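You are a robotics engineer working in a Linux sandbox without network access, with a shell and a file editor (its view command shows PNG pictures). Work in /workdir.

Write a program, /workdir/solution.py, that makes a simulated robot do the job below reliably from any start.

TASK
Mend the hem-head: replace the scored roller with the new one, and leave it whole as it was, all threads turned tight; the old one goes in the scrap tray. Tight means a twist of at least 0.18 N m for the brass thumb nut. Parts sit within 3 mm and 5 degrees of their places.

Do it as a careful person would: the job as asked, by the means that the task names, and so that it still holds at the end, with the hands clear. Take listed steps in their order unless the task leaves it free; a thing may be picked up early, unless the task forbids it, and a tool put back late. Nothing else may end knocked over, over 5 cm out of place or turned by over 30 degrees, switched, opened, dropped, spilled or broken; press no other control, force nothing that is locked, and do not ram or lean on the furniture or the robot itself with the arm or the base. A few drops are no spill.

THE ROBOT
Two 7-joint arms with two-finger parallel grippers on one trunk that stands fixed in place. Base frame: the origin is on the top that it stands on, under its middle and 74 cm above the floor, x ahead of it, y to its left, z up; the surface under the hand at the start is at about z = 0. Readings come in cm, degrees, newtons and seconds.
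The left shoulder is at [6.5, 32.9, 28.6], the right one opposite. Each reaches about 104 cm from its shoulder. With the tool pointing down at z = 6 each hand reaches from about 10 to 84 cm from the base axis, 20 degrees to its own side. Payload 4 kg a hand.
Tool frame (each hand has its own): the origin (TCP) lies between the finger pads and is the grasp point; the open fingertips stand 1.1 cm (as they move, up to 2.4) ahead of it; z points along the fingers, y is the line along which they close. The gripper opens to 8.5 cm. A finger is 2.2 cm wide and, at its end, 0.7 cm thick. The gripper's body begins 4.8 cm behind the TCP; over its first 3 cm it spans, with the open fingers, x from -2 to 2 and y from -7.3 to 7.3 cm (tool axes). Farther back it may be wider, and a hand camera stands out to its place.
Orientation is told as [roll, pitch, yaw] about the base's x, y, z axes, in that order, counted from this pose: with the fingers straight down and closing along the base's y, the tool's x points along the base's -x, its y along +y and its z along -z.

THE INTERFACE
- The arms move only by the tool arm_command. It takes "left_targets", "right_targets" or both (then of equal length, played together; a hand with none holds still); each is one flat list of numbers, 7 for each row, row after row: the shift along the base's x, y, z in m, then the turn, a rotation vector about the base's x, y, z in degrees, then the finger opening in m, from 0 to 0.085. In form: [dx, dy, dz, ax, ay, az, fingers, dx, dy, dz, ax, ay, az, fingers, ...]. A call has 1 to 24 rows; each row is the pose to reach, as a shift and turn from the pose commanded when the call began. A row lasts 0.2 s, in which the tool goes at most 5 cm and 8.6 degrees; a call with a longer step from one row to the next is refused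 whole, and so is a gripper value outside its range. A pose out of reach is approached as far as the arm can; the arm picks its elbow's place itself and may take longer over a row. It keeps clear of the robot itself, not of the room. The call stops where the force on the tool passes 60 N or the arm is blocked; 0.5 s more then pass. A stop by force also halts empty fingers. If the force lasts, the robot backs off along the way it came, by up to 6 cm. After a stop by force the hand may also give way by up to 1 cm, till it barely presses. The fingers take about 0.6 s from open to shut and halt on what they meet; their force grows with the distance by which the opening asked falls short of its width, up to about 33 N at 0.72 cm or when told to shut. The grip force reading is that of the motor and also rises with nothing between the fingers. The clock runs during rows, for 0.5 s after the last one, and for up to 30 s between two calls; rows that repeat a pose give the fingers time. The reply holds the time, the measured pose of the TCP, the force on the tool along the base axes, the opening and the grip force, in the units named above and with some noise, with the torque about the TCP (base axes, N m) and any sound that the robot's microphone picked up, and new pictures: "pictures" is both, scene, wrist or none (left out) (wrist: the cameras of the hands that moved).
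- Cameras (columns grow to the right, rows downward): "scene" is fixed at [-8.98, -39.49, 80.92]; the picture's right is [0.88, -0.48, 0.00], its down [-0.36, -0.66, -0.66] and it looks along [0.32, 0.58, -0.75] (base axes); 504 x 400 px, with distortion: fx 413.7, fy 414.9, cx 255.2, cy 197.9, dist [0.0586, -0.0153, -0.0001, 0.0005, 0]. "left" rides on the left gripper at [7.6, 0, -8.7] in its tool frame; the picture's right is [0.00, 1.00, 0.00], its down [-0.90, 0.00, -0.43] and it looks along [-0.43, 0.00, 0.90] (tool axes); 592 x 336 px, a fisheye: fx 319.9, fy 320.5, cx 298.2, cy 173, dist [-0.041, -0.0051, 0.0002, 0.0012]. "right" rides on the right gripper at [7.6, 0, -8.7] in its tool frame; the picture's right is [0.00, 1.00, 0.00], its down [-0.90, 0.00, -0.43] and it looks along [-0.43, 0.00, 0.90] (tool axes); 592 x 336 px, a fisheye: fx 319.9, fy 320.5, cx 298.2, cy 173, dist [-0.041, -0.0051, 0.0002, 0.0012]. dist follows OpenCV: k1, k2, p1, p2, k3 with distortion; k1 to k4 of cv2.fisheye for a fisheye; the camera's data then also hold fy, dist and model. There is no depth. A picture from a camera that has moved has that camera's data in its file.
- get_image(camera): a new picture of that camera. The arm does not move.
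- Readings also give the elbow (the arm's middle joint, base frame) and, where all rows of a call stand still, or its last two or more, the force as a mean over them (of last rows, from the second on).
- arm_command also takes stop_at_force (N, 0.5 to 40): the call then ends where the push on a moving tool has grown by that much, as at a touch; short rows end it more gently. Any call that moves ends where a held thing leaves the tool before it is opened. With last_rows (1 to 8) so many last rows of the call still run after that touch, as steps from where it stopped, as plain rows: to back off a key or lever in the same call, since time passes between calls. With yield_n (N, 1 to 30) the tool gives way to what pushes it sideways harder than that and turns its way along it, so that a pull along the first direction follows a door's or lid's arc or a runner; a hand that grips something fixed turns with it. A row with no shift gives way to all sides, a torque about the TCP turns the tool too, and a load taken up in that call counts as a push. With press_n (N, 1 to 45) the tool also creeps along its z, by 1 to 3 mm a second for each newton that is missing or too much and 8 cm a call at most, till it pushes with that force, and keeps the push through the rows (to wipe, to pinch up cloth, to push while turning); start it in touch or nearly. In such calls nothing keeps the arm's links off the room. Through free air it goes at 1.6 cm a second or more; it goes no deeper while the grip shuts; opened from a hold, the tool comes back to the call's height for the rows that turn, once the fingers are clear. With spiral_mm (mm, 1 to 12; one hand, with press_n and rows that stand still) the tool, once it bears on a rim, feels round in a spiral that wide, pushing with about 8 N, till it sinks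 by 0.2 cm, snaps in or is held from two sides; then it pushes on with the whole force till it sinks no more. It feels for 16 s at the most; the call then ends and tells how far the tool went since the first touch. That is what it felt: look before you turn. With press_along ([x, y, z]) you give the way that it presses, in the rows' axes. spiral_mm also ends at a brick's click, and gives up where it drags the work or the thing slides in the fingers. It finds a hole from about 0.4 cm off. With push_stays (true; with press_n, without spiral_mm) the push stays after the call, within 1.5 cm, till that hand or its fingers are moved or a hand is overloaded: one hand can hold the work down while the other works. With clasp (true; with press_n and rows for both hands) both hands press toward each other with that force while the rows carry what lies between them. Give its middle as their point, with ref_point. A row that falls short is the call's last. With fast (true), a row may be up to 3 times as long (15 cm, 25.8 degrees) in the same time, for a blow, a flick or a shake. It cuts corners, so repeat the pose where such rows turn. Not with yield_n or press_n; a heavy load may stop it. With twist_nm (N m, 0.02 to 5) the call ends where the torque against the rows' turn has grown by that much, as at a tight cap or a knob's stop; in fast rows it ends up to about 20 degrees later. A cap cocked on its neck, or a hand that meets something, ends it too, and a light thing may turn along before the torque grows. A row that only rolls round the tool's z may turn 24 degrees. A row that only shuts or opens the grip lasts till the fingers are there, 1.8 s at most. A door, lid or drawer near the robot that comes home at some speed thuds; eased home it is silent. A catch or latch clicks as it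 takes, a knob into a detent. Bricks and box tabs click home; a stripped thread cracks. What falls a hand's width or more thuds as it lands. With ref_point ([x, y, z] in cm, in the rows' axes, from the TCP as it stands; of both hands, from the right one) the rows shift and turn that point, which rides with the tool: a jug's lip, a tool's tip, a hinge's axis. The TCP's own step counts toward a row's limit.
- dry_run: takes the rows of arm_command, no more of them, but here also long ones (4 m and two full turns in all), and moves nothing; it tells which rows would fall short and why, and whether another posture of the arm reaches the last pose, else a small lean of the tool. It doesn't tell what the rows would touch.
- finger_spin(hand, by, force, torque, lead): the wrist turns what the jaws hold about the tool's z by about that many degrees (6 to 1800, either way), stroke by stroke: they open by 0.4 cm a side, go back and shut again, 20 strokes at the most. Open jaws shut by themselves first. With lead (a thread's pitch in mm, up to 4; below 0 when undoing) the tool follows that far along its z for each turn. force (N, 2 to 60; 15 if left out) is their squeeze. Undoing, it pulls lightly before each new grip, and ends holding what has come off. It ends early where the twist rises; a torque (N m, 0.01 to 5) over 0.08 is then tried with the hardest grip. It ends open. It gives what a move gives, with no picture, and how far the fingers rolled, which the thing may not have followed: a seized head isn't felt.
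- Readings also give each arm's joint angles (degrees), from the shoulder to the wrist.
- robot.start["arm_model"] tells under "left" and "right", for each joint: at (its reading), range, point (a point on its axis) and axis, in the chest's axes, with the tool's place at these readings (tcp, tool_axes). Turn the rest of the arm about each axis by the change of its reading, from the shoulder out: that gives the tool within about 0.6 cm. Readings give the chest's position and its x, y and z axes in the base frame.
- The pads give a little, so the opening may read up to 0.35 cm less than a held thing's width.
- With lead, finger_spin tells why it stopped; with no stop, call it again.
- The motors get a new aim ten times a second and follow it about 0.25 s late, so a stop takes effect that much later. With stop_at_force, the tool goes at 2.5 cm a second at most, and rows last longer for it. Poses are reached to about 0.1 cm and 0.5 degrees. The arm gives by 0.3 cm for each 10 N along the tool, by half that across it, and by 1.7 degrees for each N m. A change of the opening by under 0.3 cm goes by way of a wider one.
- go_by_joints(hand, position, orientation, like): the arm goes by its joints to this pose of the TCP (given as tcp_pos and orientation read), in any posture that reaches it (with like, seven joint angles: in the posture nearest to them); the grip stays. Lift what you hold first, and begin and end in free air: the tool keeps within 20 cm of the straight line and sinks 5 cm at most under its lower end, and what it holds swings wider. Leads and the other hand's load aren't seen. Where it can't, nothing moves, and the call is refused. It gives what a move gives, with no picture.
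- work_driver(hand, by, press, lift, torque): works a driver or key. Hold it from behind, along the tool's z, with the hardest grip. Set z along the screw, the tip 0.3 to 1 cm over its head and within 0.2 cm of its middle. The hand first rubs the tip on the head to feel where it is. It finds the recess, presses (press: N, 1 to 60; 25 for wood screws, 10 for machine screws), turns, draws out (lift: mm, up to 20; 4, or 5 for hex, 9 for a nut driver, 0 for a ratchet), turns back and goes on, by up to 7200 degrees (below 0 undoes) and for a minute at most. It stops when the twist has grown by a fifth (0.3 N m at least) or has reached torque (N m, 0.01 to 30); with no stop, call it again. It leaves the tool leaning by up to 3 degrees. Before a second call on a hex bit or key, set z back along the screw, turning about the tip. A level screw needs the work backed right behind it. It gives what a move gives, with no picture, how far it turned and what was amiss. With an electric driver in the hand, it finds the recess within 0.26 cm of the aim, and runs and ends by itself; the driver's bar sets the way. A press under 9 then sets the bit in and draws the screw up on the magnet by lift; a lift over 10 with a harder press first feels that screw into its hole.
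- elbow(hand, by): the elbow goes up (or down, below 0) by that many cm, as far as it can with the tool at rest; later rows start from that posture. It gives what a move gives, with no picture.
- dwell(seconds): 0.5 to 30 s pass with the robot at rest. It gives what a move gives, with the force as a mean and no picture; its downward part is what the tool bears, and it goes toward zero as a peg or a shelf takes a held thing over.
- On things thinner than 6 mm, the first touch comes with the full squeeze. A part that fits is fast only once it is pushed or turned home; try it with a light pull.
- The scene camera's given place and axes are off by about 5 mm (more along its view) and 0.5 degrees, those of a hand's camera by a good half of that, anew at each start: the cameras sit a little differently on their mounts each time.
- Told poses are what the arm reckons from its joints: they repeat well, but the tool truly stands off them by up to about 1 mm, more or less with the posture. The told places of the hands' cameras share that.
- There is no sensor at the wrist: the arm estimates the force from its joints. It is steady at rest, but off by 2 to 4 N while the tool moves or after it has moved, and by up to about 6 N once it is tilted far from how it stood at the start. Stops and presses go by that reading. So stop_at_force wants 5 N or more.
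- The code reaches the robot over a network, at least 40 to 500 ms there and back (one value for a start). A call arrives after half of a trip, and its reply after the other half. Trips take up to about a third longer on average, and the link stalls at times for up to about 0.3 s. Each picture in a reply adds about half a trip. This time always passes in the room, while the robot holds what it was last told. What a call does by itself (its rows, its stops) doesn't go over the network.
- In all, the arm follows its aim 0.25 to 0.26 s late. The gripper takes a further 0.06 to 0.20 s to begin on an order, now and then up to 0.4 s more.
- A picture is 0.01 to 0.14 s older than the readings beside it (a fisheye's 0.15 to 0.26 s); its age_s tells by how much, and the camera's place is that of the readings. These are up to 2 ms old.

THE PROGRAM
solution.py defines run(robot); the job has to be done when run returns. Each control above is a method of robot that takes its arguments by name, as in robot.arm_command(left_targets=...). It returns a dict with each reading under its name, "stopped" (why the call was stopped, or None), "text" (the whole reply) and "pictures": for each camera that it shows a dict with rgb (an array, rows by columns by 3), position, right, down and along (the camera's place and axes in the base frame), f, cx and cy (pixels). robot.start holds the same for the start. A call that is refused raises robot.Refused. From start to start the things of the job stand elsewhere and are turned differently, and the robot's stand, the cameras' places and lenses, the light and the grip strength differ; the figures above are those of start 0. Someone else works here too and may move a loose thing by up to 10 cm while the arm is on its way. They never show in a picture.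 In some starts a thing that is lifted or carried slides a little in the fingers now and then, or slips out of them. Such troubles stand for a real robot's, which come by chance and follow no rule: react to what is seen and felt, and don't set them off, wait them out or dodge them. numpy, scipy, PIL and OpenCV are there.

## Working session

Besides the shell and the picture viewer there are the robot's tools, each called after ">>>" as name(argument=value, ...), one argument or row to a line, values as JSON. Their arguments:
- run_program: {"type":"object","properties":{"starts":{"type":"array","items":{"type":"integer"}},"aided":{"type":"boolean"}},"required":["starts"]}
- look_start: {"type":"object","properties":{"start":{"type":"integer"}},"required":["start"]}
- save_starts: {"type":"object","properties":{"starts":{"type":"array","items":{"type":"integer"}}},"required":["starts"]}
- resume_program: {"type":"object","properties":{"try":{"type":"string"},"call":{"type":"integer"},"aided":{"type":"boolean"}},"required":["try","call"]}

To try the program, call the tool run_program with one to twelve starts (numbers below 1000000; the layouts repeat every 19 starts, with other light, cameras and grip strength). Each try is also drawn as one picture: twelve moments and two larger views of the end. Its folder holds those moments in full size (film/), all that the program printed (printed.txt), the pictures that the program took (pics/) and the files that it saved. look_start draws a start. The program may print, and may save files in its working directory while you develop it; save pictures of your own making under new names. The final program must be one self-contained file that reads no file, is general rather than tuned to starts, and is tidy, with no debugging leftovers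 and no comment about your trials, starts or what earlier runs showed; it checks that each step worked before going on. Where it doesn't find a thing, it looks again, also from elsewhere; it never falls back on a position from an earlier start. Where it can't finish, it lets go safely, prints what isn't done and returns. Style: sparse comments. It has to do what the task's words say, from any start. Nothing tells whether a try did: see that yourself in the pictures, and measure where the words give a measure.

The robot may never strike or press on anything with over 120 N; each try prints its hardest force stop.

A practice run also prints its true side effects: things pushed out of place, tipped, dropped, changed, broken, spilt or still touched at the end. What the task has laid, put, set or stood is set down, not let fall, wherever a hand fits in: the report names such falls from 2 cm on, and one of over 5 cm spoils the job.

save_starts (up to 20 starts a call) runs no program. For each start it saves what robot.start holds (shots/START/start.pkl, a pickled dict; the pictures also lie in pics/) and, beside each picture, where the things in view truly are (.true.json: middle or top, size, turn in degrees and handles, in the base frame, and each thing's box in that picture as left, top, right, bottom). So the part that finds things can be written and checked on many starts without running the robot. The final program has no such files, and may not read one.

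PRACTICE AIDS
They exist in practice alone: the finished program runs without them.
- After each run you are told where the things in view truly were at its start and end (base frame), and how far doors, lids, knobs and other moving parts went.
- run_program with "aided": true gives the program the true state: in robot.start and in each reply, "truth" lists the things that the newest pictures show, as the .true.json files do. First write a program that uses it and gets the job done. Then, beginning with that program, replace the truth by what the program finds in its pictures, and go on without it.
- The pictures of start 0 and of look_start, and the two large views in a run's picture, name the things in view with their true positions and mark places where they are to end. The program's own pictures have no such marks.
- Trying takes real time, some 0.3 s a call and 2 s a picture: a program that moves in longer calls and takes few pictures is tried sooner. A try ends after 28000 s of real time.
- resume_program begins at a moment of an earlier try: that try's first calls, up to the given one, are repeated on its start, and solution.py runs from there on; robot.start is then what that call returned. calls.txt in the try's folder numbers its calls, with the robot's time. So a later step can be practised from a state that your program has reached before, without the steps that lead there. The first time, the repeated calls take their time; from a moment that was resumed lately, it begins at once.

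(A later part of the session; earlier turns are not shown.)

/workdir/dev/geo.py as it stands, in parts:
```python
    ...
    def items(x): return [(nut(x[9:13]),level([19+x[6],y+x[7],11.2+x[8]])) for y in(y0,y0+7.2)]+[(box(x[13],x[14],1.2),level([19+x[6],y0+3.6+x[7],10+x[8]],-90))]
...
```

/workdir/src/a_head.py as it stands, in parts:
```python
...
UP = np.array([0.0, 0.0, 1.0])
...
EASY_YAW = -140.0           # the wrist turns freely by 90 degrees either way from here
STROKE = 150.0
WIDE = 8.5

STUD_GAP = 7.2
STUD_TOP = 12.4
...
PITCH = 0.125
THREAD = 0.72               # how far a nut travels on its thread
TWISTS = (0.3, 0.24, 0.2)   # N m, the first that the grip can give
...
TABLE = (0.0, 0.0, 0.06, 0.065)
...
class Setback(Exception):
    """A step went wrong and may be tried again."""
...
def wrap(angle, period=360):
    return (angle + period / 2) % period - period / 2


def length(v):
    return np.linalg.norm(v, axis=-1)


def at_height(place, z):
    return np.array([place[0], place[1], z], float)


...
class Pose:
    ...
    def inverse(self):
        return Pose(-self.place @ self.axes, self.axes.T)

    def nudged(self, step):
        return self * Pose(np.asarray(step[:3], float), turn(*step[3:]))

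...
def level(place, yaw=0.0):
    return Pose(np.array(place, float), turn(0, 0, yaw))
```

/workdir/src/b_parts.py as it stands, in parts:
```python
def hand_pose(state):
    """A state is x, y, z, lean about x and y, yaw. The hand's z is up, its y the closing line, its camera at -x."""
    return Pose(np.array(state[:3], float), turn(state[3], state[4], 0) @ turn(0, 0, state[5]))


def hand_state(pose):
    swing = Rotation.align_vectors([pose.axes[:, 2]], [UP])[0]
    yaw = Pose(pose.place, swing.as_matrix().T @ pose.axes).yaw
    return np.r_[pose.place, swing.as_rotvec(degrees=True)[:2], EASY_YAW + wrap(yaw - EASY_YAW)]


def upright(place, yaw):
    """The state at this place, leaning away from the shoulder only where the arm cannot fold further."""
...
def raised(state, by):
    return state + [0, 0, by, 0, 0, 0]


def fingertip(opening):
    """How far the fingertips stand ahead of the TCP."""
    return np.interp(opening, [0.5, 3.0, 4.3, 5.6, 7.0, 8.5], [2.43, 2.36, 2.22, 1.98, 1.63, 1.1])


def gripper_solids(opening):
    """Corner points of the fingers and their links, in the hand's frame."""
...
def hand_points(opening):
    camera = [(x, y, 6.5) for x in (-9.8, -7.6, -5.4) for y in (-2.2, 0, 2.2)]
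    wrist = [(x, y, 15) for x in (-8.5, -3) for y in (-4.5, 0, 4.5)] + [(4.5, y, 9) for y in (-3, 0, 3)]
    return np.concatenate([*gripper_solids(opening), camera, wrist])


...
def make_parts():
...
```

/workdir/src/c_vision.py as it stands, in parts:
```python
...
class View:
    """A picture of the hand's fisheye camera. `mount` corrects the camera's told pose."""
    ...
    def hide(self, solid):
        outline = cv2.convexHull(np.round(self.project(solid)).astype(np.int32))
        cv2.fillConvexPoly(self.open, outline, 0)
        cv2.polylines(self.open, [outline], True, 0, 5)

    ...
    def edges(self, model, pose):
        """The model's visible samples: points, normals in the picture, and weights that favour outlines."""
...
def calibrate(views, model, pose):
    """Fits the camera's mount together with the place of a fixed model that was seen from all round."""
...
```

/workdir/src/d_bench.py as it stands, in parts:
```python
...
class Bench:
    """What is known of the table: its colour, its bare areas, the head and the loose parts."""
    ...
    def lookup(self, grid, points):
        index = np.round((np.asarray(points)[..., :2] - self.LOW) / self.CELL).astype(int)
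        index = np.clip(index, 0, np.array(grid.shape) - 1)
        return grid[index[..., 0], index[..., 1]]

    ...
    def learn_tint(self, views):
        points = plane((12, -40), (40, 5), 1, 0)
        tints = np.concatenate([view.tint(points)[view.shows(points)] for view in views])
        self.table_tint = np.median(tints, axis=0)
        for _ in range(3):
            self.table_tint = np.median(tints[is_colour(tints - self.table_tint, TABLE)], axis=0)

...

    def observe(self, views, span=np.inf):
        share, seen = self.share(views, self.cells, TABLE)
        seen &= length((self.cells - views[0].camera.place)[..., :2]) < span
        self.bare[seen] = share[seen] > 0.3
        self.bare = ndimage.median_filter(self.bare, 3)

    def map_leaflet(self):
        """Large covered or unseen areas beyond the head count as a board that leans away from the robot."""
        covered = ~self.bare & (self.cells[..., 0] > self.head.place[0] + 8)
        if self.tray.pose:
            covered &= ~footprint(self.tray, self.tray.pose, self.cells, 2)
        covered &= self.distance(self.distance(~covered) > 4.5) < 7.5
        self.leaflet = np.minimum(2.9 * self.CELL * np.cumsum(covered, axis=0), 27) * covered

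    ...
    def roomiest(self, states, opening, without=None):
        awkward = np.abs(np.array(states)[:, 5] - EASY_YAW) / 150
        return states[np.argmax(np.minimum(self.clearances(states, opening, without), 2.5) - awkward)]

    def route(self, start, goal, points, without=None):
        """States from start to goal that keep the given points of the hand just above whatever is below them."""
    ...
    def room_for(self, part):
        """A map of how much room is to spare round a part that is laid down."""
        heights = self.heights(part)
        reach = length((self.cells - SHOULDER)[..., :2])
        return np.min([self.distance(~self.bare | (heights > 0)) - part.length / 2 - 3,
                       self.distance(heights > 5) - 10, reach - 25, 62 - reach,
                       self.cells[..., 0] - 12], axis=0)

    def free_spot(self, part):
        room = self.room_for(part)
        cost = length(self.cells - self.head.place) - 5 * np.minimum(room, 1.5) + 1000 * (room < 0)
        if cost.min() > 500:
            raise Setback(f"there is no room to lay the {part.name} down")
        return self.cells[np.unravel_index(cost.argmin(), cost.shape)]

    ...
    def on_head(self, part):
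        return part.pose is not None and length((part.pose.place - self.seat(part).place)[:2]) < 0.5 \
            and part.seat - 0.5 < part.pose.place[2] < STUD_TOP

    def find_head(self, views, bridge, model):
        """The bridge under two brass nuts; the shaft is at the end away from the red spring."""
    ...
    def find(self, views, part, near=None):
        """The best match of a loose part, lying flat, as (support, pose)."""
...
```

```bash
cd /workdir && cat > src/e_arm.py <<'E'
# ---------------------------------------------------------------- the arm

def between(start, goal, step=4.5, degrees=8.2):
    count = int(max(length((goal - start)[:3]) / step, length((goal - start)[3:]) / degrees)) + 1
    return list(np.linspace(start, goal, count + 1)[1:])


class Arm:
    """The right arm. `state` follows the pose that it is told to hold, `pose` is the measured one."""

    def __init__(self, robot):
        self.robot = robot
        self.read(robot.start)
        self.state, self.opening = hand_state(self.pose), WIDE

    def read(self, reply):
        axes = Rotation.from_euler("xyz", reply["right_orientation"], degrees=True).as_matrix()
        self.pose = Pose(np.array(reply["right_tcp_pos"], float), axes)
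        self.width, self.joints = reply["right_grip_width"], reply["right_joint angles"]
        self.stopped = reply["stopped"] or ""
        return reply

    def call(self, control, **arguments):
        try:
            return self.read(control(**arguments))
        except self.robot.Refused as refusal:
            raise Setback(f"a move was refused: {refusal}") from None

    def adopt(self, gain):
        self.state = self.state + gain * (hand_state(self.pose) - self.state)

    def play(self, states, opening=None, **options):
        """One call through these states. Returns whether the stop that was asked for ended it."""
        gripping = self.opening == 0 and self.width > 0.5 and not opening
        self.opening = self.opening if opening is None else opening
        start, targets = hand_pose(self.state), []
        for pose in map(hand_pose, states):
            spin = Rotation.from_matrix(pose.axes @ start.axes.T).as_rotvec(degrees=True)
            targets += [*(pose.place - start.place) / 100, *spin, self.opening / 100]
        reply = self.call(self.robot.arm_command, right_targets=[float(t) for t in targets], **options)

        short = "out of reach" in reply["text"]
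        if self.stopped or short:
            path = np.concatenate([np.linspace(a, b, 60) for a, b in zip([self.state, *states], states)])
            states = [path[length((path - hand_state(self.pose)) / SLACK).argmin()]]
        self.state = np.array(states[-1], float)
        self.adopt(np.abs(hand_state(self.pose) - self.state) > SLACK)
        if "press_n" in options:
            self.adopt(np.array(["spiral_mm" in options] * 2 + [1, 0, 0, 0]))

        if gripping and self.width < 0.5:
            raise Setback("the part left the fingers")
        if short:
            raise Setback("a pose is out of reach")
        if self.stopped and not options:
            raise Setback(self.stopped)
        return bool(self.stopped)

    def glide(self, states, opening=None, **options):
        return any(self.play(states[k:k + 21], opening, **options) for k in range(0, len(states), 21))

    def follow(self, waypoints, opening=None):
        """Moves through free air."""
        self.glide([s for a, b in zip([self.state, *waypoints], waypoints) for s in between(a, b)], opening)
        self.adopt(0.25)

    def feel(self, z, step, force=6):
        """Moves straight up or down to this height. Returns whether it met something."""
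        return self.glide(between(self.state, raised(self.state, z - self.state[2]), step), stop_at_force=force)

    def grip(self, opening):
        self.play([self.state], opening)

    def roll(self, by, opening, rise=0.0, **options):
        goal = self.state + [0, 0, 0, 0, 0, by]
        states = [self.state, *between(self.state, goal, degrees=22), raised(goal, rise)]
        return self.play(states, opening, **options)

    def twist(self, torque):
        """Turns what is between the fingers clockwise. Returns whether that took this torque."""
        self.call(self.robot.finger_spin, hand="right", by=40, lead=10 * PITCH, force=30, torque=torque)
        self.adopt(1)
        self.opening = self.width
        return "torque asked for" in self.stopped

    def ease_elbow(self, beyond=22):
        if abs(self.joints[2]) > beyond:
            self.call(self.robot.elbow, hand="right", by=20)

    def picture(self):
        self.call(self.robot.dwell, seconds=0.5)
        return self.robot.get_image(camera="right")["pictures"]["right"]


def stow_left_hand(robot):
    """Moves the left hand up and out to its own side."""
    shift = np.r_[LEFT_REST - robot.start["left_tcp_pos"], 0, 0, 0]
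    rise = raised(np.zeros(6), max(shift[2], 0))
    rows = between(np.zeros(6), rise) + between(rise, shift)
    robot.arm_command(left_targets=[float(v) for row in rows for v in (*row / 100, WIDE / 100)])


E
cat > src/f_job.py <<'E'
# ---------------------------------------------------------------- the job

class Job:
    def __init__(self, robot):
        self.arm = Arm(robot)
        self.parts = make_parts()
        self.tray, self.scored, self.new, self.spacer, self.bevel, self.bridge, *self.nuts = self.parts
        self.bench = Bench(self.parts)
        self.mount = np.zeros(6)
        self.held = self.grasp = None   # the part in the fingers and its pose in the hand's frame

    # looking

    def look(self):
        picture = self.arm.picture()
        return View(picture, self.mount, [self.arm.pose(solid) for solid in gripper_solids(self.arm.width)])

    def look_past(self):
        """A view of the bench, without what the hand holds."""
        view = self.look()
        if self.held:
            view.hide((self.arm.pose * self.grasp)(self.held.edges[:, 0]))
        return view

    def look_from(self, place, yaw):
        self.travel(upright(np.array(place, float), yaw), None if self.held else WIDE)
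        return self.look_past()

    def survey(self):
        bench = self.bench
        model = np.concatenate([part.edges + np.outer([1, 0, 0, 0], [part.station, 0, part.seat])
                                for part in (self.bridge, *self.nuts)])
        views = []
        for x, y, yaw in OUTLOOKS:
            above = raised(self.arm.state, max(HIGH - self.arm.state[2], 0))
            self.arm.follow([above, upright(np.array([x, y, HIGH]), yaw)], WIDE)
            views.append(self.look())
            if len(views) >= 3:
                bench.learn_tint(views)
                bench.head = next(filter(None, (bench.find_head([v], self.bridge, model) for v in views[::-1])), None)
                if bench.head:
                    break
        else:
            raise Setback("the hem-head was not found")

        close = []
        for z, yaw in ((22, -180), (17, -225), (17, -170), (17, -115), (17, -62)):
            self.arm.follow([upright(bench.head((STUD_GAP / 2, 0, z)), yaw)])
            if not close:
                self.arm.ease_elbow()
            close.append(self.look())
        quality, head, mount = calibrate(close, model, bench.head)
        if quality < 0.4:
            raise Setback("the hem-head was not seen clearly")
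        bench.head, self.mount = head, mount
        for view in views:
            view.camera = view.told.nudged(mount)
        for part in (self.scored, self.spacer, self.bevel, self.bridge, *self.nuts):
            part.pose = bench.seat(part)
        bench.observe(views)
        self.spot(self.tray, views)
        bench.map_leaflet()
        self.spot(self.new, views)
        for part in (self.tray, self.new):
            if not part.pose:
                self.search(part)

    def spot(self, part, views, near=None):
        quality, pose = self.bench.find(views, part, near)
        if quality > 0.4:
            part.pose = pose
        return quality > 0.4

    def search(self, part):
        """Looks round the place where a thing was last seen, then over the whole table."""
        if part.pose:
            last = part.pose.place
            for yaw in (-180, -90, -230):
                if self.spot(part, [self.look_from(at_height(last, 22), yaw)], last):
                    return
        for x, y, yaw in OUTLOOKS:
            if self.spot(part, [self.look_from((x, y, HIGH), yaw)]):
                return
        raise Setback(f"the {part.name} was not found")

    def regard(self):
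        """Measures how the held part sits in the fingers."""
        view, part = self.look(), self.held
        quality, pose = fit([view], part.edges, self.arm.pose * self.grasp,
                            (0.3, 0.03, 0.2, 0.5, 5, 0 if part.round else 1), (10, 6, 4, 2, 2))
        self.grasp = self.arm.pose.inverse() * pose
        return quality

    # moving

    def travel(self, goal, opening=None):
        points = hand_points(max(self.arm.width, opening or 0))
        if self.held:
            points = np.concatenate([points, self.grasp(self.held.edges[::3, 0])])
        self.arm.follow(self.bench.route(self.arm.state, goal, points, self.held), opening)
        self.arm.ease_elbow()

    def head_yaw(self, part):
        """The hand's yaw for work on the head, with the camera clear of the post."""
        return EASY_YAW if part.round else EASY_YAW + wrap(self.bench.head.yaw - EASY_YAW, 180)

    def grasp_state(self, part):
        place = part.pose((part.grip + fingertip(part.width)) * UP)
        if self.bench.on_head(part):
            return upright(place, self.head_yaw(part))
        yaws = YAWS if part.round else [EASY_YAW + wrap(part.pose.yaw - EASY_YAW, 180)]
        return self.bench.roomiest([upright(place, yaw) for yaw in yaws], part.width + PLAY, part)

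    def holding_at(self, place, yaw):
        """The state that has the held part stand level with its foot at this place."""
        state = hand_state(level(place, yaw) * self.grasp.inverse())
        return state + upright(state[:3], 0) * [0, 0, 0, 1, 1, 0]

    def hover(self, part):
        """Goes above a loose part until it is seen there."""
        for _ in range(5):
            expected = part.pose.place
            self.travel(raised(self.grasp_state(part), HOVER), WIDE)
            view = self.look()
            if not self.spot(part, [view], expected):
                self.search(part)
            elif length(part.pose.place - expected) < 1.5:
                self.bench.observe([view], part.pose.place, 9)
                return
        raise Setback(f"the {part.name} does not stay in view")

    def lower(self, z):
        """Lowers the hand until it is stopped, expected at this height. Returns how far above it that was."""
        arm = self.arm
        for _ in range(4):
            before = arm.state[2]
            if not (before > z + 0.8 and arm.feel(z + 0.5, 0.4)) and not arm.feel(z - 0.6, 0.15):
                break
            if arm.state[2] < z + 0.2 or arm.state[2] > before - 0.15:
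                break
        return arm.pose.place[2] - z

    def seize(self, part):
        """Closes the fingers on a part, wherever it is."""
        if not self.bench.on_head(part):
            self.hover(part)
        state = self.grasp_state(part)
        self.travel(raised(state, part.height + 1), part.width + PLAY)
        if self.arm.feel(state[2], 0.45, 8) and self.arm.feel(state[2], 0.2, 8):
            raise Setback(f"the fingers do not get round the {part.name}")
        self.arm.grip(0)
        if abs(self.arm.width - part.width) > 0.25:
            raise Setback(f"the fingers did not close on the {part.name}")

    def take(self, part):
        if self.held is part:
            return
        self.seize(part)
        if part.threaded and self.bench.on_head(part):
            self.unscrew(part)
        offset = self.arm.pose.inverse()(part.pose.place) * [1, 0, 1]
        self.held, self.grasp = part, level(offset)
        if self.bench.on_head(part):
            free = STUD_TOP + 0.5 - offset[2]
            if self.arm.feel(free, 0.45, 10) and self.arm.feel(free, 0.2, 14):
                raise Setback(f"the {part.name} does not come off")

    def release(self):
        part = self.held
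        part.pose = self.arm.pose * self.grasp
        self.held = None
        self.arm.grip(part.width + PLAY)
        self.arm.follow([raised(self.arm.state, part.height + 1)])

    # threads

    def unscrew(self, nut):
        arm, rise = self.arm, PITCH * STROKE / 360
        for _ in range(24):
            arm.roll(EASY_YAW - STROKE / 2 - arm.state[5], nut.width + 0.9)
            arm.roll(STROKE, 0, rise)
            nut.pose.place[2] = min(nut.pose.place[2] + rise, nut.seat + THREAD)
            if nut.pose.place[2] > nut.seat + THREAD - rise:
                state = raised(arm.state, nut.pose.place[2] + nut.grip + fingertip(nut.width) - arm.state[2])
                if not arm.feel(state[2] + 0.5, 0.12):
                    nut.pose.place[2] += 0.5
                    return
                arm.play([state])
        raise Setback(f"the {nut.name} does not come off its thread")

    def screw_down(self, nut):
        """Starts the held nut on its thread and runs it down until it bears."""
        arm, sink = self.arm, PITCH * STROKE / 360
        for _ in range(6):
            arm.roll(-STROKE, 0, press_n=4, twist_nm=0.3)
            state = arm.state
            caught = arm.feel(state[2] + 0.45, 0.1)
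            arm.play([state])
            arm.roll(EASY_YAW + STROKE / 2 - arm.state[5], nut.width + 0.9)
            if caught:
                break
        else:
            arm.grip(0)
            raise Setback(f"the {nut.name} does not catch its thread")
        self.held, nut.pose = None, self.bench.seat(nut) * level((0, 0, THREAD - sink))
        for _ in range(22):
            arm.play([np.r_[self.grasp_state(nut)[:5], arm.state[5]]])
            if arm.roll(-STROKE, 0, twist_nm=0.25):
                return
            nut.pose.place[2] = max(nut.pose.place[2] - sink, nut.seat)
            arm.roll(STROKE, nut.width + 0.9)

    def tighten(self, nut):
        for torque in TWISTS:
            self.arm.grip(nut.width + PLAY)
            self.arm.follow([self.grasp_state(nut)])
            if self.arm.twist(torque):
                nut.pose = self.bench.seat(nut)
                self.arm.follow([raised(self.grasp_state(nut), nut.height + 1)])
                return
        raise Setback(f"the {nut.name} does not get tight")

    # steps

    def lay_aside(self, part):
        bench = self.bench
        self.take(part)
        for _ in range(5):
            spot = bench.free_spot(part)
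            state = bench.roomiest([self.holding_at(spot, yaw) for yaw in YAWS], part.width + PLAY, part)
            self.travel(raised(state, HOVER))
            bench.observe([self.look_past()], spot, part.length / 2 + 3)
            if bench.lookup(bench.room_for(part), spot) > -1.2:
                break
        self.regard()
        state = self.holding_at(spot, state[5])
        self.travel(raised(state, 3))
        if abs(self.lower(state[2])) > 0.5:
            raise Setback(f"the {part.name} did not come to stand on the table")
        self.release()

    def scrap(self, part):
        self.take(part)
        tray = self.tray
        for _ in range(5):
            expected = tray.pose.place
            states = [self.holding_at(tray.pose(0.4 * UP), yaw) for yaw in YAWS]
            state = self.bench.roomiest(states, part.width + PLAY, part)
            self.travel(raised(state, HOVER + 2))
            if not self.spot(tray, [self.look_past()], expected):
                self.search(tray)
            elif length(tray.pose.place - expected) < 0.6:
                break
        self.travel(raised(state, 4))
        if self.lower(state[2]) > 1.4:
            raise Setback(f"the {part.name} did not reach the floor of the tray")
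        self.release()

    def refit(self, part):
        self.take(part)
        seat = self.bench.seat(part).place
        yaw = EASY_YAW + STROKE / 2 if part.threaded else self.head_yaw(part)
        self.travel(self.holding_at(at_height(seat, STUD_TOP + 1.5), self.head_yaw(part)))
        self.regard()
        self.arm.follow([self.holding_at(at_height(seat, STUD_TOP + 0.6), yaw)])
        gap = self.lower(self.holding_at(seat + part.threaded * THREAD * UP, yaw)[2])
        if abs(gap) > 0.25:
            raise Setback(f"the {part.name} did not go down to its seat")
        if part.threaded:
            self.screw_down(part)
            self.tighten(part)
        else:
            self.release()

    def recover(self):
        if self.held and self.arm.width < 0.5:
            self.held.pose, self.held = level(at_height(self.arm.pose.place, 0)), None
        if not self.held:
            self.arm.grip(min(self.arm.width + PLAY, WIDE))
        self.arm.follow([raised(self.arm.state, 3)])

    def attempt(self, step, *arguments):
        for tries_left in range(TRIES - 1, -1, -1):
            try:
                return step(*arguments)
            except Setback as setback:
                if not tries_left:
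                    raise
                print(f"Trying again: {setback}.")
                self.recover()

    def retire(self):
        self.travel(upright(np.array([*OUTLOOKS[0][:2], HIGH]), EASY_YAW), WIDE)


def run(robot):
    job = Job(robot)
    stow_left_hand(robot)
    kept = [job.spacer, job.bevel, job.bridge, *job.nuts]
    try:
        job.attempt(job.survey)
        for part in kept[::-1]:
            job.attempt(job.lay_aside, part)
        job.attempt(job.scrap, job.scored)
        for part in (job.new, *kept):
            job.attempt(job.refit, part)
    except Setback as setback:
        print(f"Not done: {setback}.")
        return
    job.retire()
E
python3 - <<'E'
import re
p='/workdir/src/a_head.py';s=open(p).read()
s=s.replace("WIDE = 8.5\n","""YAWS = range(-215, -60, 15)
WIDE = 8.5
PLAY = 1.5                  # how much wider than a part the fingers open
HOVER = 6.0
HIGH = 33.0                 # above everything on the table
OUTLOOKS = ((32, -4, -90), (38, -12, -180), (26, 14, -180), (30, 12, -110), (34, -24, -230), (28, 32, -150))
LEFT_REST = np.array([24.0, 68.0, 38.0])
SLACK = np.array([0.4, 0.4, 0.6, 2, 2, 2])      # how far the hand may stand off the state that it holds
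TRIES = 1
""")
open(p,'w').write(s)
p='/workdir/src/d_bench.py';s=open(p).read()
s=s.replace("""    def observe(self, views, span=np.inf):
        share, seen = self.share(views, self.cells, TABLE)
        seen &= length((self.cells - views[0].camera.place)[..., :2]) < span
""","""    def observe(self, views, near=0, span=np.inf):
        share, seen = self.share(views, self.cells, TABLE)
        seen &= length((self.cells - near)[..., :2]) < span
""")
open(p,'w').write(s)
E
cat > src/z_dev.py <<'E'


# ================= DEV ONLY
import pickle as _pk, traceback as _tb, time as _time
_LOG = open('log.txt', 'w')
_EV = []
np.set_printoptions(precision=2, suppress=True, linewidth=200)
def _log(*a): print(*a, file=_LOG, flush=True)
_NAMES = {'scrap tray': 'scrap tray', 'scored roller': 'scored roller', 'new roller': 'new roller', 'spacer': 'bronze spacer', 'bevelled roller': 'bevelled pre-hem roller', 'bridge': 'blue bearing bridge', 'shaft nut': 'brass thumb nut', 'post nut': 'brass thumb nut'}
class _Robot:
    def __init__(s, r): s.r = r; s.start = r.start; s.Refused = r.Refused; s.n = 0; s.t = 0; s.truth = []; s.last = r.start
    def __getattr__(s, name):
        def f(**kw):
            s.n += 1
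            o = getattr(s.r, name)(**kw)
            s.t = o.get('time_s', s.t)
            if name == 'get_image': s.truth = o.get('truth', []); s.pic = s.n
            else:
                s.last = o
                extra = [l[:170] for l in o['text'].split('\n') if not l.startswith(('left_', 'chest', 'right_', 'time_s', 'mean force')) and 'changed by as much' not in l]
                opts = {k: v for k, v in kw.items() if 'targets' not in k and k != 'hand'}
                _log('      .', s.n, name[:5], opts or '', s.t, o['right_tcp_pos'], o['right_orientation'], 'F', o['right_ft_force'], o['right_wrist_torque'][2], 'w', o['right_grip_width'], o['right_grip_force'], 'j3', o['right_joint angles'][2], 'STOP' if o['stopped'] else '')
                if extra: _log('    !', s.n, ' | '.join(extra))
            return o
        return f
def _truth(part, pose):
    c = pose(part.height / 2 * UP)
    ts = [t for t in _R.truth if t['name'] == _NAMES[part.name] and 'centre' in t]
    if not ts: return ''
    t = min(ts, key=lambda t: length(c - t['centre']))
    return f"err {c - t['centre']} true {t['centre']} tilt {t['tilt']} yaw {t['yaw']}"
def _desc(p): return f"{p.place} {Rotation.from_matrix(p.axes).as_euler('xyz', degrees=True).round(1)}"
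def _wrap(cls, name, after=None, before=None):
    g = getattr(cls, name)
    def f(s, *a, **k):
        if before: before(s, name, *a)
        r = g(s, *a, **k)
        if after: after(s, r, *a)
        return r
    setattr(cls, name, f)
def _snap(job):
    return dict(mount=job.mount, held=job.held and job.held.name, grasp=job.grasp and (job.grasp.place, job.grasp.axes), state=job.arm.state, opening=job.arm.opening, width=job.arm.width, hand=(job.arm.pose.place, job.arm.pose.axes),
                poses={p.name: p.pose and (p.pose.place.copy(), p.pose.axes) for p in job.parts}, head=job.bench.head and (job.bench.head.place, job.bench.head.axes), tint=job.bench.table_tint, bare=np.packbits(job.bench.bare), leaflet=job.bench.leaflet.astype(np.float16))
def _step(s, name, *a):
    _log('==', name, *[p.name for p in a if isinstance(p, Part)], 'call', _R.n, 't', _R.t)
    _EV.append(('step', _R.n, name, _snap(s)))
for _n in ('survey', 'lay_aside', 'scrap', 'refit', 'recover', 'search', 'retire', 'tighten'):
    if hasattr(Job, _n): _wrap(Job, _n, before=_step)
_wrap(Job, 'look', lambda s, r: _EV.append(('look', _R.n, _R.truth, _snap(s))))
_wrap(Job, 'survey', lambda s, r: _log('  head', _desc(s.bench.head), 'mount', s.mount))
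_wrap(Job, 'regard', lambda s, r, *a: s.held and _log('  regard', _R.pic, r if r is None else np.round(r, 2), _desc(s.grasp), _truth(s.held, s.arm.pose * s.grasp)))
_wrap(Job, 'lower', lambda s, r, *a: _log('  lower gap %.2f' % r))
_wrap(Bench, 'find', lambda s, r, v, part, *a: _log('  find', _R.pic, part.name, round(r[0], 2), *((_desc(r[1]), _truth(part, r[1])) if r[1] else ())))
_run = run
def run(robot):
    global _R
    _R = _Robot(robot)
    try: _run(_R)
    except Exception: _log(_tb.format_exc()); print(_tb.format_exc()[-400:])
    finally:
        _pk.dump(_EV, open('events.pkl', 'wb')); print('calls', _R.n, 't', _R.t, 'cpu', round(_time.process_time()))
E
cat > dev/build.sh <<'E'
#!/bin/sh
cd /workdir
if [ "$1" = final ]; then cat src/[a-y]_*.py > solution.py; else cat src/[a-y]_*.py src/z_dev.py "$@" > solution.py; fi
python3 -m py_compile solution.py && wc -l solution.py
E
chmod +x dev/build.sh; dev/build.sh
```

```text
1017 solution.py
```

>>> run_program(
  starts=[0],
  aided=true,
)

```text
start 0: the program ran to its end; ended at 413 s after 209 calls; force stops 0; side effects: head spacer is still touched; picture: runs/011_start0/film.png
truly, at the start (base frame, cm): new roller middle [30.9, 8.0, 1.0], turned -179.0 degrees; bevelled pre-hem roller middle [19.0, 6.0, 9.0], turned -90.0 degrees; blue bearing bridge middle [19.0, 9.6, 10.6], turned -90.0 degrees; brass thumb nut middle [19.0, 6.0, 12.1], turned -90.0 degrees; brass thumb nut middle [19.0, 13.2, 12.1], turned -90.0 degrees; scored roller middle [19.0, 6.0, 5.9], turned -90.0 degrees; scrap tray top [13.3, -12.7, 0.4], turned -91.0 degrees; leaflet middle [49.3, 12.5, 13.3], turned -92.0 degrees; scrap tray middle [13.3, -12.7, 1.4], turned -91.0 degrees
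truly, at the end (base frame, cm): new roller middle [19.0, 6.0, 5.9], turned -179.0 degrees; bronze spacer middle [19.0, 6.0, 7.5], turned -90.0 degrees; bevelled pre-hem roller middle [31.0, 16.9, 0.9], turned -90.0 degrees; blue bearing bridge middle [29.6, -16.5, 0.6], turned -140.0 degrees; brass thumb nut middle [30.5, -0.5, 0.9], turned -50.0 degrees; brass thumb nut middle [26.6, -6.0, 0.9], turned -65.0 degrees; scored roller middle [13.1, -12.7, 1.4], turned -149.0 degrees; scrap tray top [13.3, -12.7, 0.4], turned -91.0 degrees; scrap tray middle [13.3, -12.7, 1.4], turned -91.0 degrees; leaflet middle [49.3, 12.5, 13.3], turned -92.0 degrees
Not done: the spacer did not go down to its seat.
calls 209 t 412.6 cpu 7
```

```bash
cd /workdir && ls runs/011_start0; grep -v '^      \.' runs/011_start0/log.txt | cut -c1-200; tail -8 runs/011_start0/log.txt | cut -c1-200
```

```text
calls.txt
events.pkl
film
film.png
log.txt
pics
printed.txt
solution.py
    ! 1 left hand out of reach, approached as far as the arm can: row 9 (row 9: joint 6, 7 at its end (1 is at the shoulder); short by 0.8 cm and 0.0 degrees) | left joints allow a turn about the tool
== survey call 1 t 2.5
    ! 2 right joints allow a turn about the tool's z of: [230.0, -140.0]
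    ! 5 right joints allow a turn about the tool's z of: [150.0, -210.0]
    ! 8 right joints allow a turn about the tool's z of: [150.0, -280.0]
    ! 11 right joints allow a turn about the tool's z of: [140.0, -310.0]
    ! 14 right joints allow a turn about the tool's z of: [90.0, -350.0]
    ! 17 right joints allow a turn about the tool's z of: [150.0, -300.0]
    ! 20 right joints allow a turn about the tool's z of: [200.0, -240.0]
    ! 23 right joints allow a turn about the tool's z of: [260.0, -190.0]
  find 25 scrap tray 0.6 [ 13.06 -12.52   0.  ] [ 0.   0.  89.1] err [-0.24  0.18  0.  ] true [13.3, -12.7, 1.4] tilt 0 yaw -91.0
  find 25 new roller 0.77 [30.94  8.09  0.  ] [0. 0. 0.] err [0.04 0.09 0.  ] true [30.9, 8.0, 1.0] tilt 0 yaw -179.0
  head [18.93  6.03 -0.  ] [ 0.  -0.  89.8] mount [ 0.15  0.    0.09 -0.18  0.03  0.  ]
== lay_aside post nut call 25 t 31.7
    ! 26 right joints allow a turn about the tool's z of: [170.0, -260.0]
    ! 27 right joints allow a turn about the tool's z of: [170.0, -260.0]
    ! 28 right joints allow a turn about the tool's z of: [170.0, -260.0]
    ! 29 right joints allow a turn about the tool's z of: [10.0, -340.0]
    ! 30 right joints allow a turn about the tool's z of: [250.0, -190.0]
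    ! 31 right joints allow a turn about the tool's z of: [0.0, -340.0]
    ! 32 right joints allow a turn about the tool's z of: [250.0, -190.0]
    ! 33 right joints allow a turn about the tool's z of: [0.0, -340.0]
    ! 34 right joints allow a turn about the tool's z of: [250.0, -190.0]
    ! 35 right joints allow a turn about the tool's z of: [0.0, -340.0]
    ! 36 right joints allow a turn about the tool's z of: [250.0, -190.0]
    ! 37 right joints allow a turn about the tool's z of: [0.0, -340.0]
    ! 38 right joints allow a turn about the tool's z of: [250.0, -190.0]
    ! 39 right joints allow a turn about the tool's z of: [0.0, -340.0]
    ! 40 right joints allow a turn about the tool's z of: [250.0, -190.0]
    ! 41 right joints allow a turn about the tool's z of: [0.0, -340.0]
    ! 42 right joints allow a turn about the tool's z of: [250.0, -190.0]
    ! 43 right joints allow a turn about the tool's z of: [0.0, -340.0]
    ! 44 right joints allow a turn about the tool's z of: [250.0, -190.0]
    ! 45 right joints allow a turn about the tool's z of: [0.0, -340.0]
    ! 46 right joints allow a turn about the tool's z of: [250.0, -190.0]
    ! 47 right joints allow a turn about the tool's z of: [0.0, -340.0]
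    ! 48 right joints allow a turn about the tool's z of: [250.0, -190.0]
    ! 49 right joints allow a turn about the tool's z of: [0.0, -340.0]
    ! 50 right joints allow a turn about the tool's z of: [250.0, -190.0]
    ! 51 right joints allow a turn about the tool's z of: [0.0, -340.0]
    ! 52 right joints allow a turn about the tool's z of: [250.0, -190.0]
    ! 53 right joints allow a turn about the tool's z of: [0.0, -340.0]
    ! 54 right joints allow a turn about the tool's z of: [250.0, -190.0]
    ! 55 right joints allow a turn about the tool's z of: [250.0, -190.0]
    ! 56 right joints allow a turn about the tool's z of: [250.0, -190.0]
    ! 57 right joints allow a turn about the tool's z of: [0.0, -340.0]
    ! 58 right joints allow a turn about the tool's z of: [250.0, -190.0]
    ! 59 right joints allow a turn about the tool's z of: [250.0, -190.0]
    ! 60 right joints allow a turn about the tool's z of: [250.0, -190.0]
    ! 61 right joints allow a turn about the tool's z of: [0.0, -340.0]
    ! 62 right joints allow a turn about the tool's z of: [250.0, -190.0]
    ! 63 right joints allow a turn about the tool's z of: [250.0, -190.0]
    ! 64 right joints allow a turn about the tool's z of: [230.0, -260.0]
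    ! 65 right hand out of reach, approached as far as the arm can: row 1
  regard 69 0.79 [ 0.02 -0.04 -2.79] [0.2 1.  0. ] err [-0.08 -0.01 -0.05] true [26.5, -6.0, 6.8] tilt 0 yaw -65.0
    ! 70 right joints allow a turn about the tool's z of: [230.0, -260.0]
    ! 71 right joints allow a turn about the tool's z of: [230.0, -260.0]
    ! 72 right joints allow a turn about the tool's z of: [230.0, -260.0]
  lower gap 0.01
    ! 73 right joints allow a turn about the tool's z of: [230.0, -260.0]
    ! 74 right joints allow a turn about the tool's z of: [230.0, -260.0]
== lay_aside shaft nut call 74 t 154.0
    ! 75 right joints allow a turn about the tool's z of: [180.0, -270.0]
    ! 76 right hand out of reach, approached as far as the arm can: row 1
    ! 77 right joints allow a turn about the tool's z of: [180.0, -270.0]
    ! 78 right joints allow a turn about the tool's z of: [180.0, -270.0]
    ! 79 right joints allow a turn about the tool's z of: [110.0, -350.0]
    ! 80 right joints allow a turn about the tool's z of: [260.0, -200.0]
    ! 81 right joints allow a turn about the tool's z of: [100.0, -350.0]
    ! 82 right joints allow a turn about the tool's z of: [260.0, -200.0]
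    ! 83 right joints allow a turn about the tool's z of: [90.0, -350.0]
    ! 84 right joints allow a turn about the tool's z of: [260.0, -200.0]
    ! 85 right joints allow a turn about the tool's z of: [90.0, -350.0]
    ! 86 right joints allow a turn about the tool's z of: [260.0, -200.0]
    ! 87 right joints allow a turn about the tool's z of: [80.0, -350.0]
    ! 88 right joints allow a turn about the tool's z of: [260.0, -200.0]
    ! 89 right joints allow a turn about the tool's z of: [80.0, -350.0]
    ! 90 right joints allow a turn about the tool's z of: [260.0, -200.0]
    ! 91 right joints allow a turn about the tool's z of: [70.0, -350.0]
    ! 92 right joints allow a turn about the tool's z of: [260.0, -200.0]
    ! 93 right joints allow a turn about the tool's z of: [60.0, -350.0]
    ! 94 right joints allow a turn about the tool's z of: [260.0, -200.0]
    ! 95 right joints allow a turn about the tool's z of: [60.0, -350.0]
    ! 96 right joints allow a turn about the tool's z of: [260.0, -200.0]
    ! 97 right joints allow a turn about the tool's z of: [50.0, -350.0]
    ! 98 right joints allow a turn about the tool's z of: [260.0, -200.0]
    ! 99 right joints allow a turn about the tool's z of: [50.0, -350.0]
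    ! 100 right joints allow a turn about the tool's z of: [260.0, -200.0]
    ! 101 right joints allow a turn about the tool's z of: [40.0, -350.0]
    ! 102 right joints allow a turn about the tool's z of: [260.0, -200.0]
    ! 103 right joints allow a turn about the tool's z of: [30.0, -350.0]
    ! 104 right joints allow a turn about the tool's z of: [260.0, -200.0]
    ! 105 right joints allow a turn about the tool's z of: [260.0, -200.0]
    ! 106 right joints allow a turn about the tool's z of: [260.0, -200.0]
    ! 107 right joints allow a turn about the tool's z of: [30.0, -350.0]
    ! 108 right joints allow a turn about the tool's z of: [260.0, -200.0]
    ! 109 right joints allow a turn about the tool's z of: [260.0, -200.0]
    ! 110 right joints allow a turn about the tool's z of: [260.0, -200.0]
    ! 111 right joints allow a turn about the tool's z of: [20.0, -350.0]
    ! 112 right joints allow a turn about the tool's z of: [260.0, -200.0]
    ! 113 right joints allow a turn about the tool's z of: [260.0, -200.0]
    ! 114 right joints allow a turn about the tool's z of: [240.0, -240.0]
    ! 115 right hand out of reach, approached as far as the arm can: row 1
  regard 119 0.75 [-0.08 -0.03 -2.76] [0.1 2.7 0. ] err [-0.06 -0.01  0.04] true [30.6, -0.4, 6.8] tilt 0 yaw -50.0
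    ! 120 right joints allow a turn about the tool's z of: [240.0, -240.0]
    ! 121 right joints allow a turn about the tool's z of: [240.0, -240.0]
    ! 122 right joints allow a turn about the tool's z of: [240.0, -240.0]
  lower gap 0.04
    ! 123 right joints allow a turn about the tool's z of: [240.0, -240.0]
    ! 124 right joints allow a turn about the tool's z of: [240.0, -240.0]
== lay_aside bridge call 124 t 276.1
    ! 125 right joints allow a turn about the tool's z of: [230.0, -220.0]
    ! 126 right hand out of reach, approached as far as the arm can: row 1
    ! 127 right joints allow a turn about the tool's z of: [230.0, -220.0]
    ! 128 right joints allow a turn about the tool's z of: [230.0, -220.0]
    ! 129 right joints allow a turn about the tool's z of: [230.0, -220.0]
    ! 130 right joints allow a turn about the tool's z of: [260.0, -250.0]
  regard 134 0.93 [ 0.09 -0.03 -2.57] [ 0.1 -0.1  0. ] err [-0.08 -0.01  0.04] true [29.5, -16.5, 6.6] tilt 0 yaw -140.0
    ! 135 right joints allow a turn about the tool's z of: [260.0, -250.0]
    ! 136 right joints allow a turn about the tool's z of: [260.0, -250.0]
    ! 137 right joints allow a turn about the tool's z of: [260.0, -250.0]
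  lower gap 0.07
    ! 138 right joints allow a turn about the tool's z of: [260.0, -250.0]
    ! 139 right joints allow a turn about the tool's z of: [260.0, -250.0]
== lay_aside bevelled roller call 139 t 299.1
    ! 140 right joints allow a turn about the tool's z of: [190.0, -270.0]
    ! 141 right joints allow a turn about the tool's z of: [190.0, -270.0]
    ! 142 right joints allow a turn about the tool's z of: [190.0, -270.0]
    ! 143 right joints allow a turn about the tool's z of: [180.0, -270.0]
    ! 144 right joints allow a turn about the tool's z of: [190.0, -240.0]
  regard 148 0.69 [-0.02 -0.03 -2.06] [-0.1  0.6 -0. ] err [0.03 0.07 0.18] true [31.0, 17.0, 6.9] tilt 0 yaw -90.0
    ! 149 right joints allow a turn about the tool's z of: [190.0, -240.0]
    ! 150 right joints allow a turn about the tool's z of: [190.0, -240.0]
    ! 151 right joints allow a turn about the tool's z of: [190.0, -240.0]
  lower gap 0.16
    ! 152 right joints allow a turn about the tool's z of: [190.0, -240.0]
    ! 153 right joints allow a turn about the tool's z of: [190.0, -240.0]
== lay_aside spacer call 153 t 322.0
    ! 154 right joints allow a turn about the tool's z of: [190.0, -270.0]
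    ! 155 right joints allow a turn about the tool's z of: [190.0, -270.0]
    ! 156 right joints allow a turn about the tool's z of: [190.0, -270.0]
    ! 157 right joints allow a turn about the tool's z of: [180.0, -270.0]
    ! 158 right joints allow a turn about the tool's z of: [250.0, -270.0]
  regard 162 0.8 [-0.1  -0.03 -2.34] [-0.1  1.8 -0. ] err [0.05 0.12 0.29] true [24.0, -12.0, 6.6] tilt 0 yaw -90.0
    ! 163 right joints allow a turn about the tool's z of: [240.0, -260.0]
    ! 164 right joints allow a turn about the tool's z of: [240.0, -260.0]
    ! 165 right joints allow a turn about the tool's z of: [240.0, -260.0]
    ! 166 right joints allow a turn about the tool's z of: [240.0, -260.0]
  lower gap 0.27
    ! 167 right joints allow a turn about the tool's z of: [240.0, -260.0]
    ! 168 right joints allow a turn about the tool's z of: [240.0, -260.0]
== scrap scored roller call 168 t 345.3
    ! 169 right joints allow a turn about the tool's z of: [190.0, -270.0]
    ! 170 right joints allow a turn about the tool's z of: [190.0, -270.0]
    ! 171 right joints allow a turn about the tool's z of: [190.0, -270.0]
    ! 172 right joints allow a turn about the tool's z of: [180.0, -270.0]
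    ! 173 right joints allow a turn about the tool's z of: [150.0, -360.0]
  find 175 scrap tray 0.84 [ 13.18 -12.66   0.  ] [ 0.   0.  89.1] err [-0.12  0.04 -0.  ] true [13.3, -12.7, 1.4] tilt 0 yaw -91.0
    ! 176 right joints allow a turn about the tool's z of: [150.0, -360.0]
    ! 177 right joints allow a turn about the tool's z of: [150.0, -350.0]
    ! 178 right joints allow a turn about the tool's z of: [150.0, -350.0]
    ! 179 right joints allow a turn about the tool's z of: [150.0, -350.0]
  lower gap 0.24
    ! 180 right joints allow a turn about the tool's z of: [150.0, -350.0]
    ! 181 right joints allow a turn about the tool's z of: [150.0, -360.0]
== refit new roller call 181 t 369.1
    ! 182 right joints allow a turn about the tool's z of: [210.0, -250.0]
  find 184 new roller 0.54 [30.83  8.01  0.  ] [0. 0. 0.] err [-0.07  0.01  0.  ] true [30.9, 8.0, 1.0] tilt 0 yaw -179.0
    ! 185 right joints allow a turn about the tool's z of: [210.0, -250.0]
    ! 186 right joints allow a turn about the tool's z of: [210.0, -250.0]
    ! 187 right joints allow a turn about the tool's z of: [210.0, -250.0]
    ! 188 right joints allow a turn about the tool's z of: [180.0, -270.0]
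  regard 190 0.66 [-0.16 -0.01 -2.67] [-0.1  3.4 -0. ] err [-0.    0.04  0.28] true [19.0, 6.1, 14.9] tilt 0 yaw -179.0
    ! 191 right joints allow a turn about the tool's z of: [180.0, -270.0]
    ! 192 right joints allow a turn about the tool's z of: [190.0, -270.0]
    ! 193 right joints allow a turn about the tool's z of: [190.0, -270.0]
    ! 194 right joints allow a turn about the tool's z of: [190.0, -270.0]
  lower gap 0.22
    ! 195 right joints allow a turn about the tool's z of: [190.0, -270.0]
    ! 196 right joints allow a turn about the tool's z of: [180.0, -270.0]
== refit spacer call 196 t 392.9
    ! 197 right joints allow a turn about the tool's z of: [230.0, -280.0]
  find 199 spacer 0.77 [ 23.85 -12.05   0.  ] [0. 0. 0.] err [-0.05  0.05  0.  ] true [23.9, -12.1, 0.6] tilt 0 yaw -90.0
    ! 200 right joints allow a turn about the tool's z of: [240.0, -260.0]
    ! 201 right joints allow a turn about the tool's z of: [240.0, -260.0]
    ! 202 right joints allow a turn about the tool's z of: [240.0, -260.0]
    ! 203 right joints allow a turn about the tool's z of: [180.0, -270.0]
  regard 205 0.83 [-0.16 -0.02 -2.33] [0.  2.4 0. ] err [0.06 0.08 0.27] true [18.9, 6.0, 14.5] tilt 0 yaw -90.0
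    ! 206 right joints allow a turn about the tool's z of: [180.0, -270.0]
    ! 207 right joints allow a turn about the tool's z of: [190.0, -270.0]
    ! 208 right joints allow a turn about the tool's z of: [190.0, -270.0]
    ! 209 right joints allow a turn about the tool's z of: [190.0, -270.0]
  lower gap 0.26
    ! 206 right joints allow a turn about the tool's z of: [180.0, -270.0]
      . 207 arm_c {'stop_at_force': 6} 409.6 [19.0, 6.0, 9.74] [-0.1, -2.2, -140.1] F [2.4, 1.5, 0.6] 0.09 w 2.6 32.2 j3 -4.8 
    ! 207 right joints allow a turn about the tool's z of: [190.0, -270.0]
      . 208 arm_c {'stop_at_force': 6} 411.2 [18.99, 6.0, 9.49] [0.0, -2.4, -140.1] F [1.7, 0.7, 1.1] 0.03 w 2.6 32.8 j3 -4.8 STOP
    ! 208 right joints allow a turn about the tool's z of: [190.0, -270.0]
      . 209 arm_c {'stop_at_force': 6} 412.6 [18.99, 6.0, 9.49] [-0.1, -2.4, -140.1] F [1.1, 0.2, 1.1] 0.02 w 2.6 32.6 j3 -4.9 STOP
    ! 209 right joints allow a turn about the tool's z of: [190.0, -270.0]
  lower gap 0.26
```

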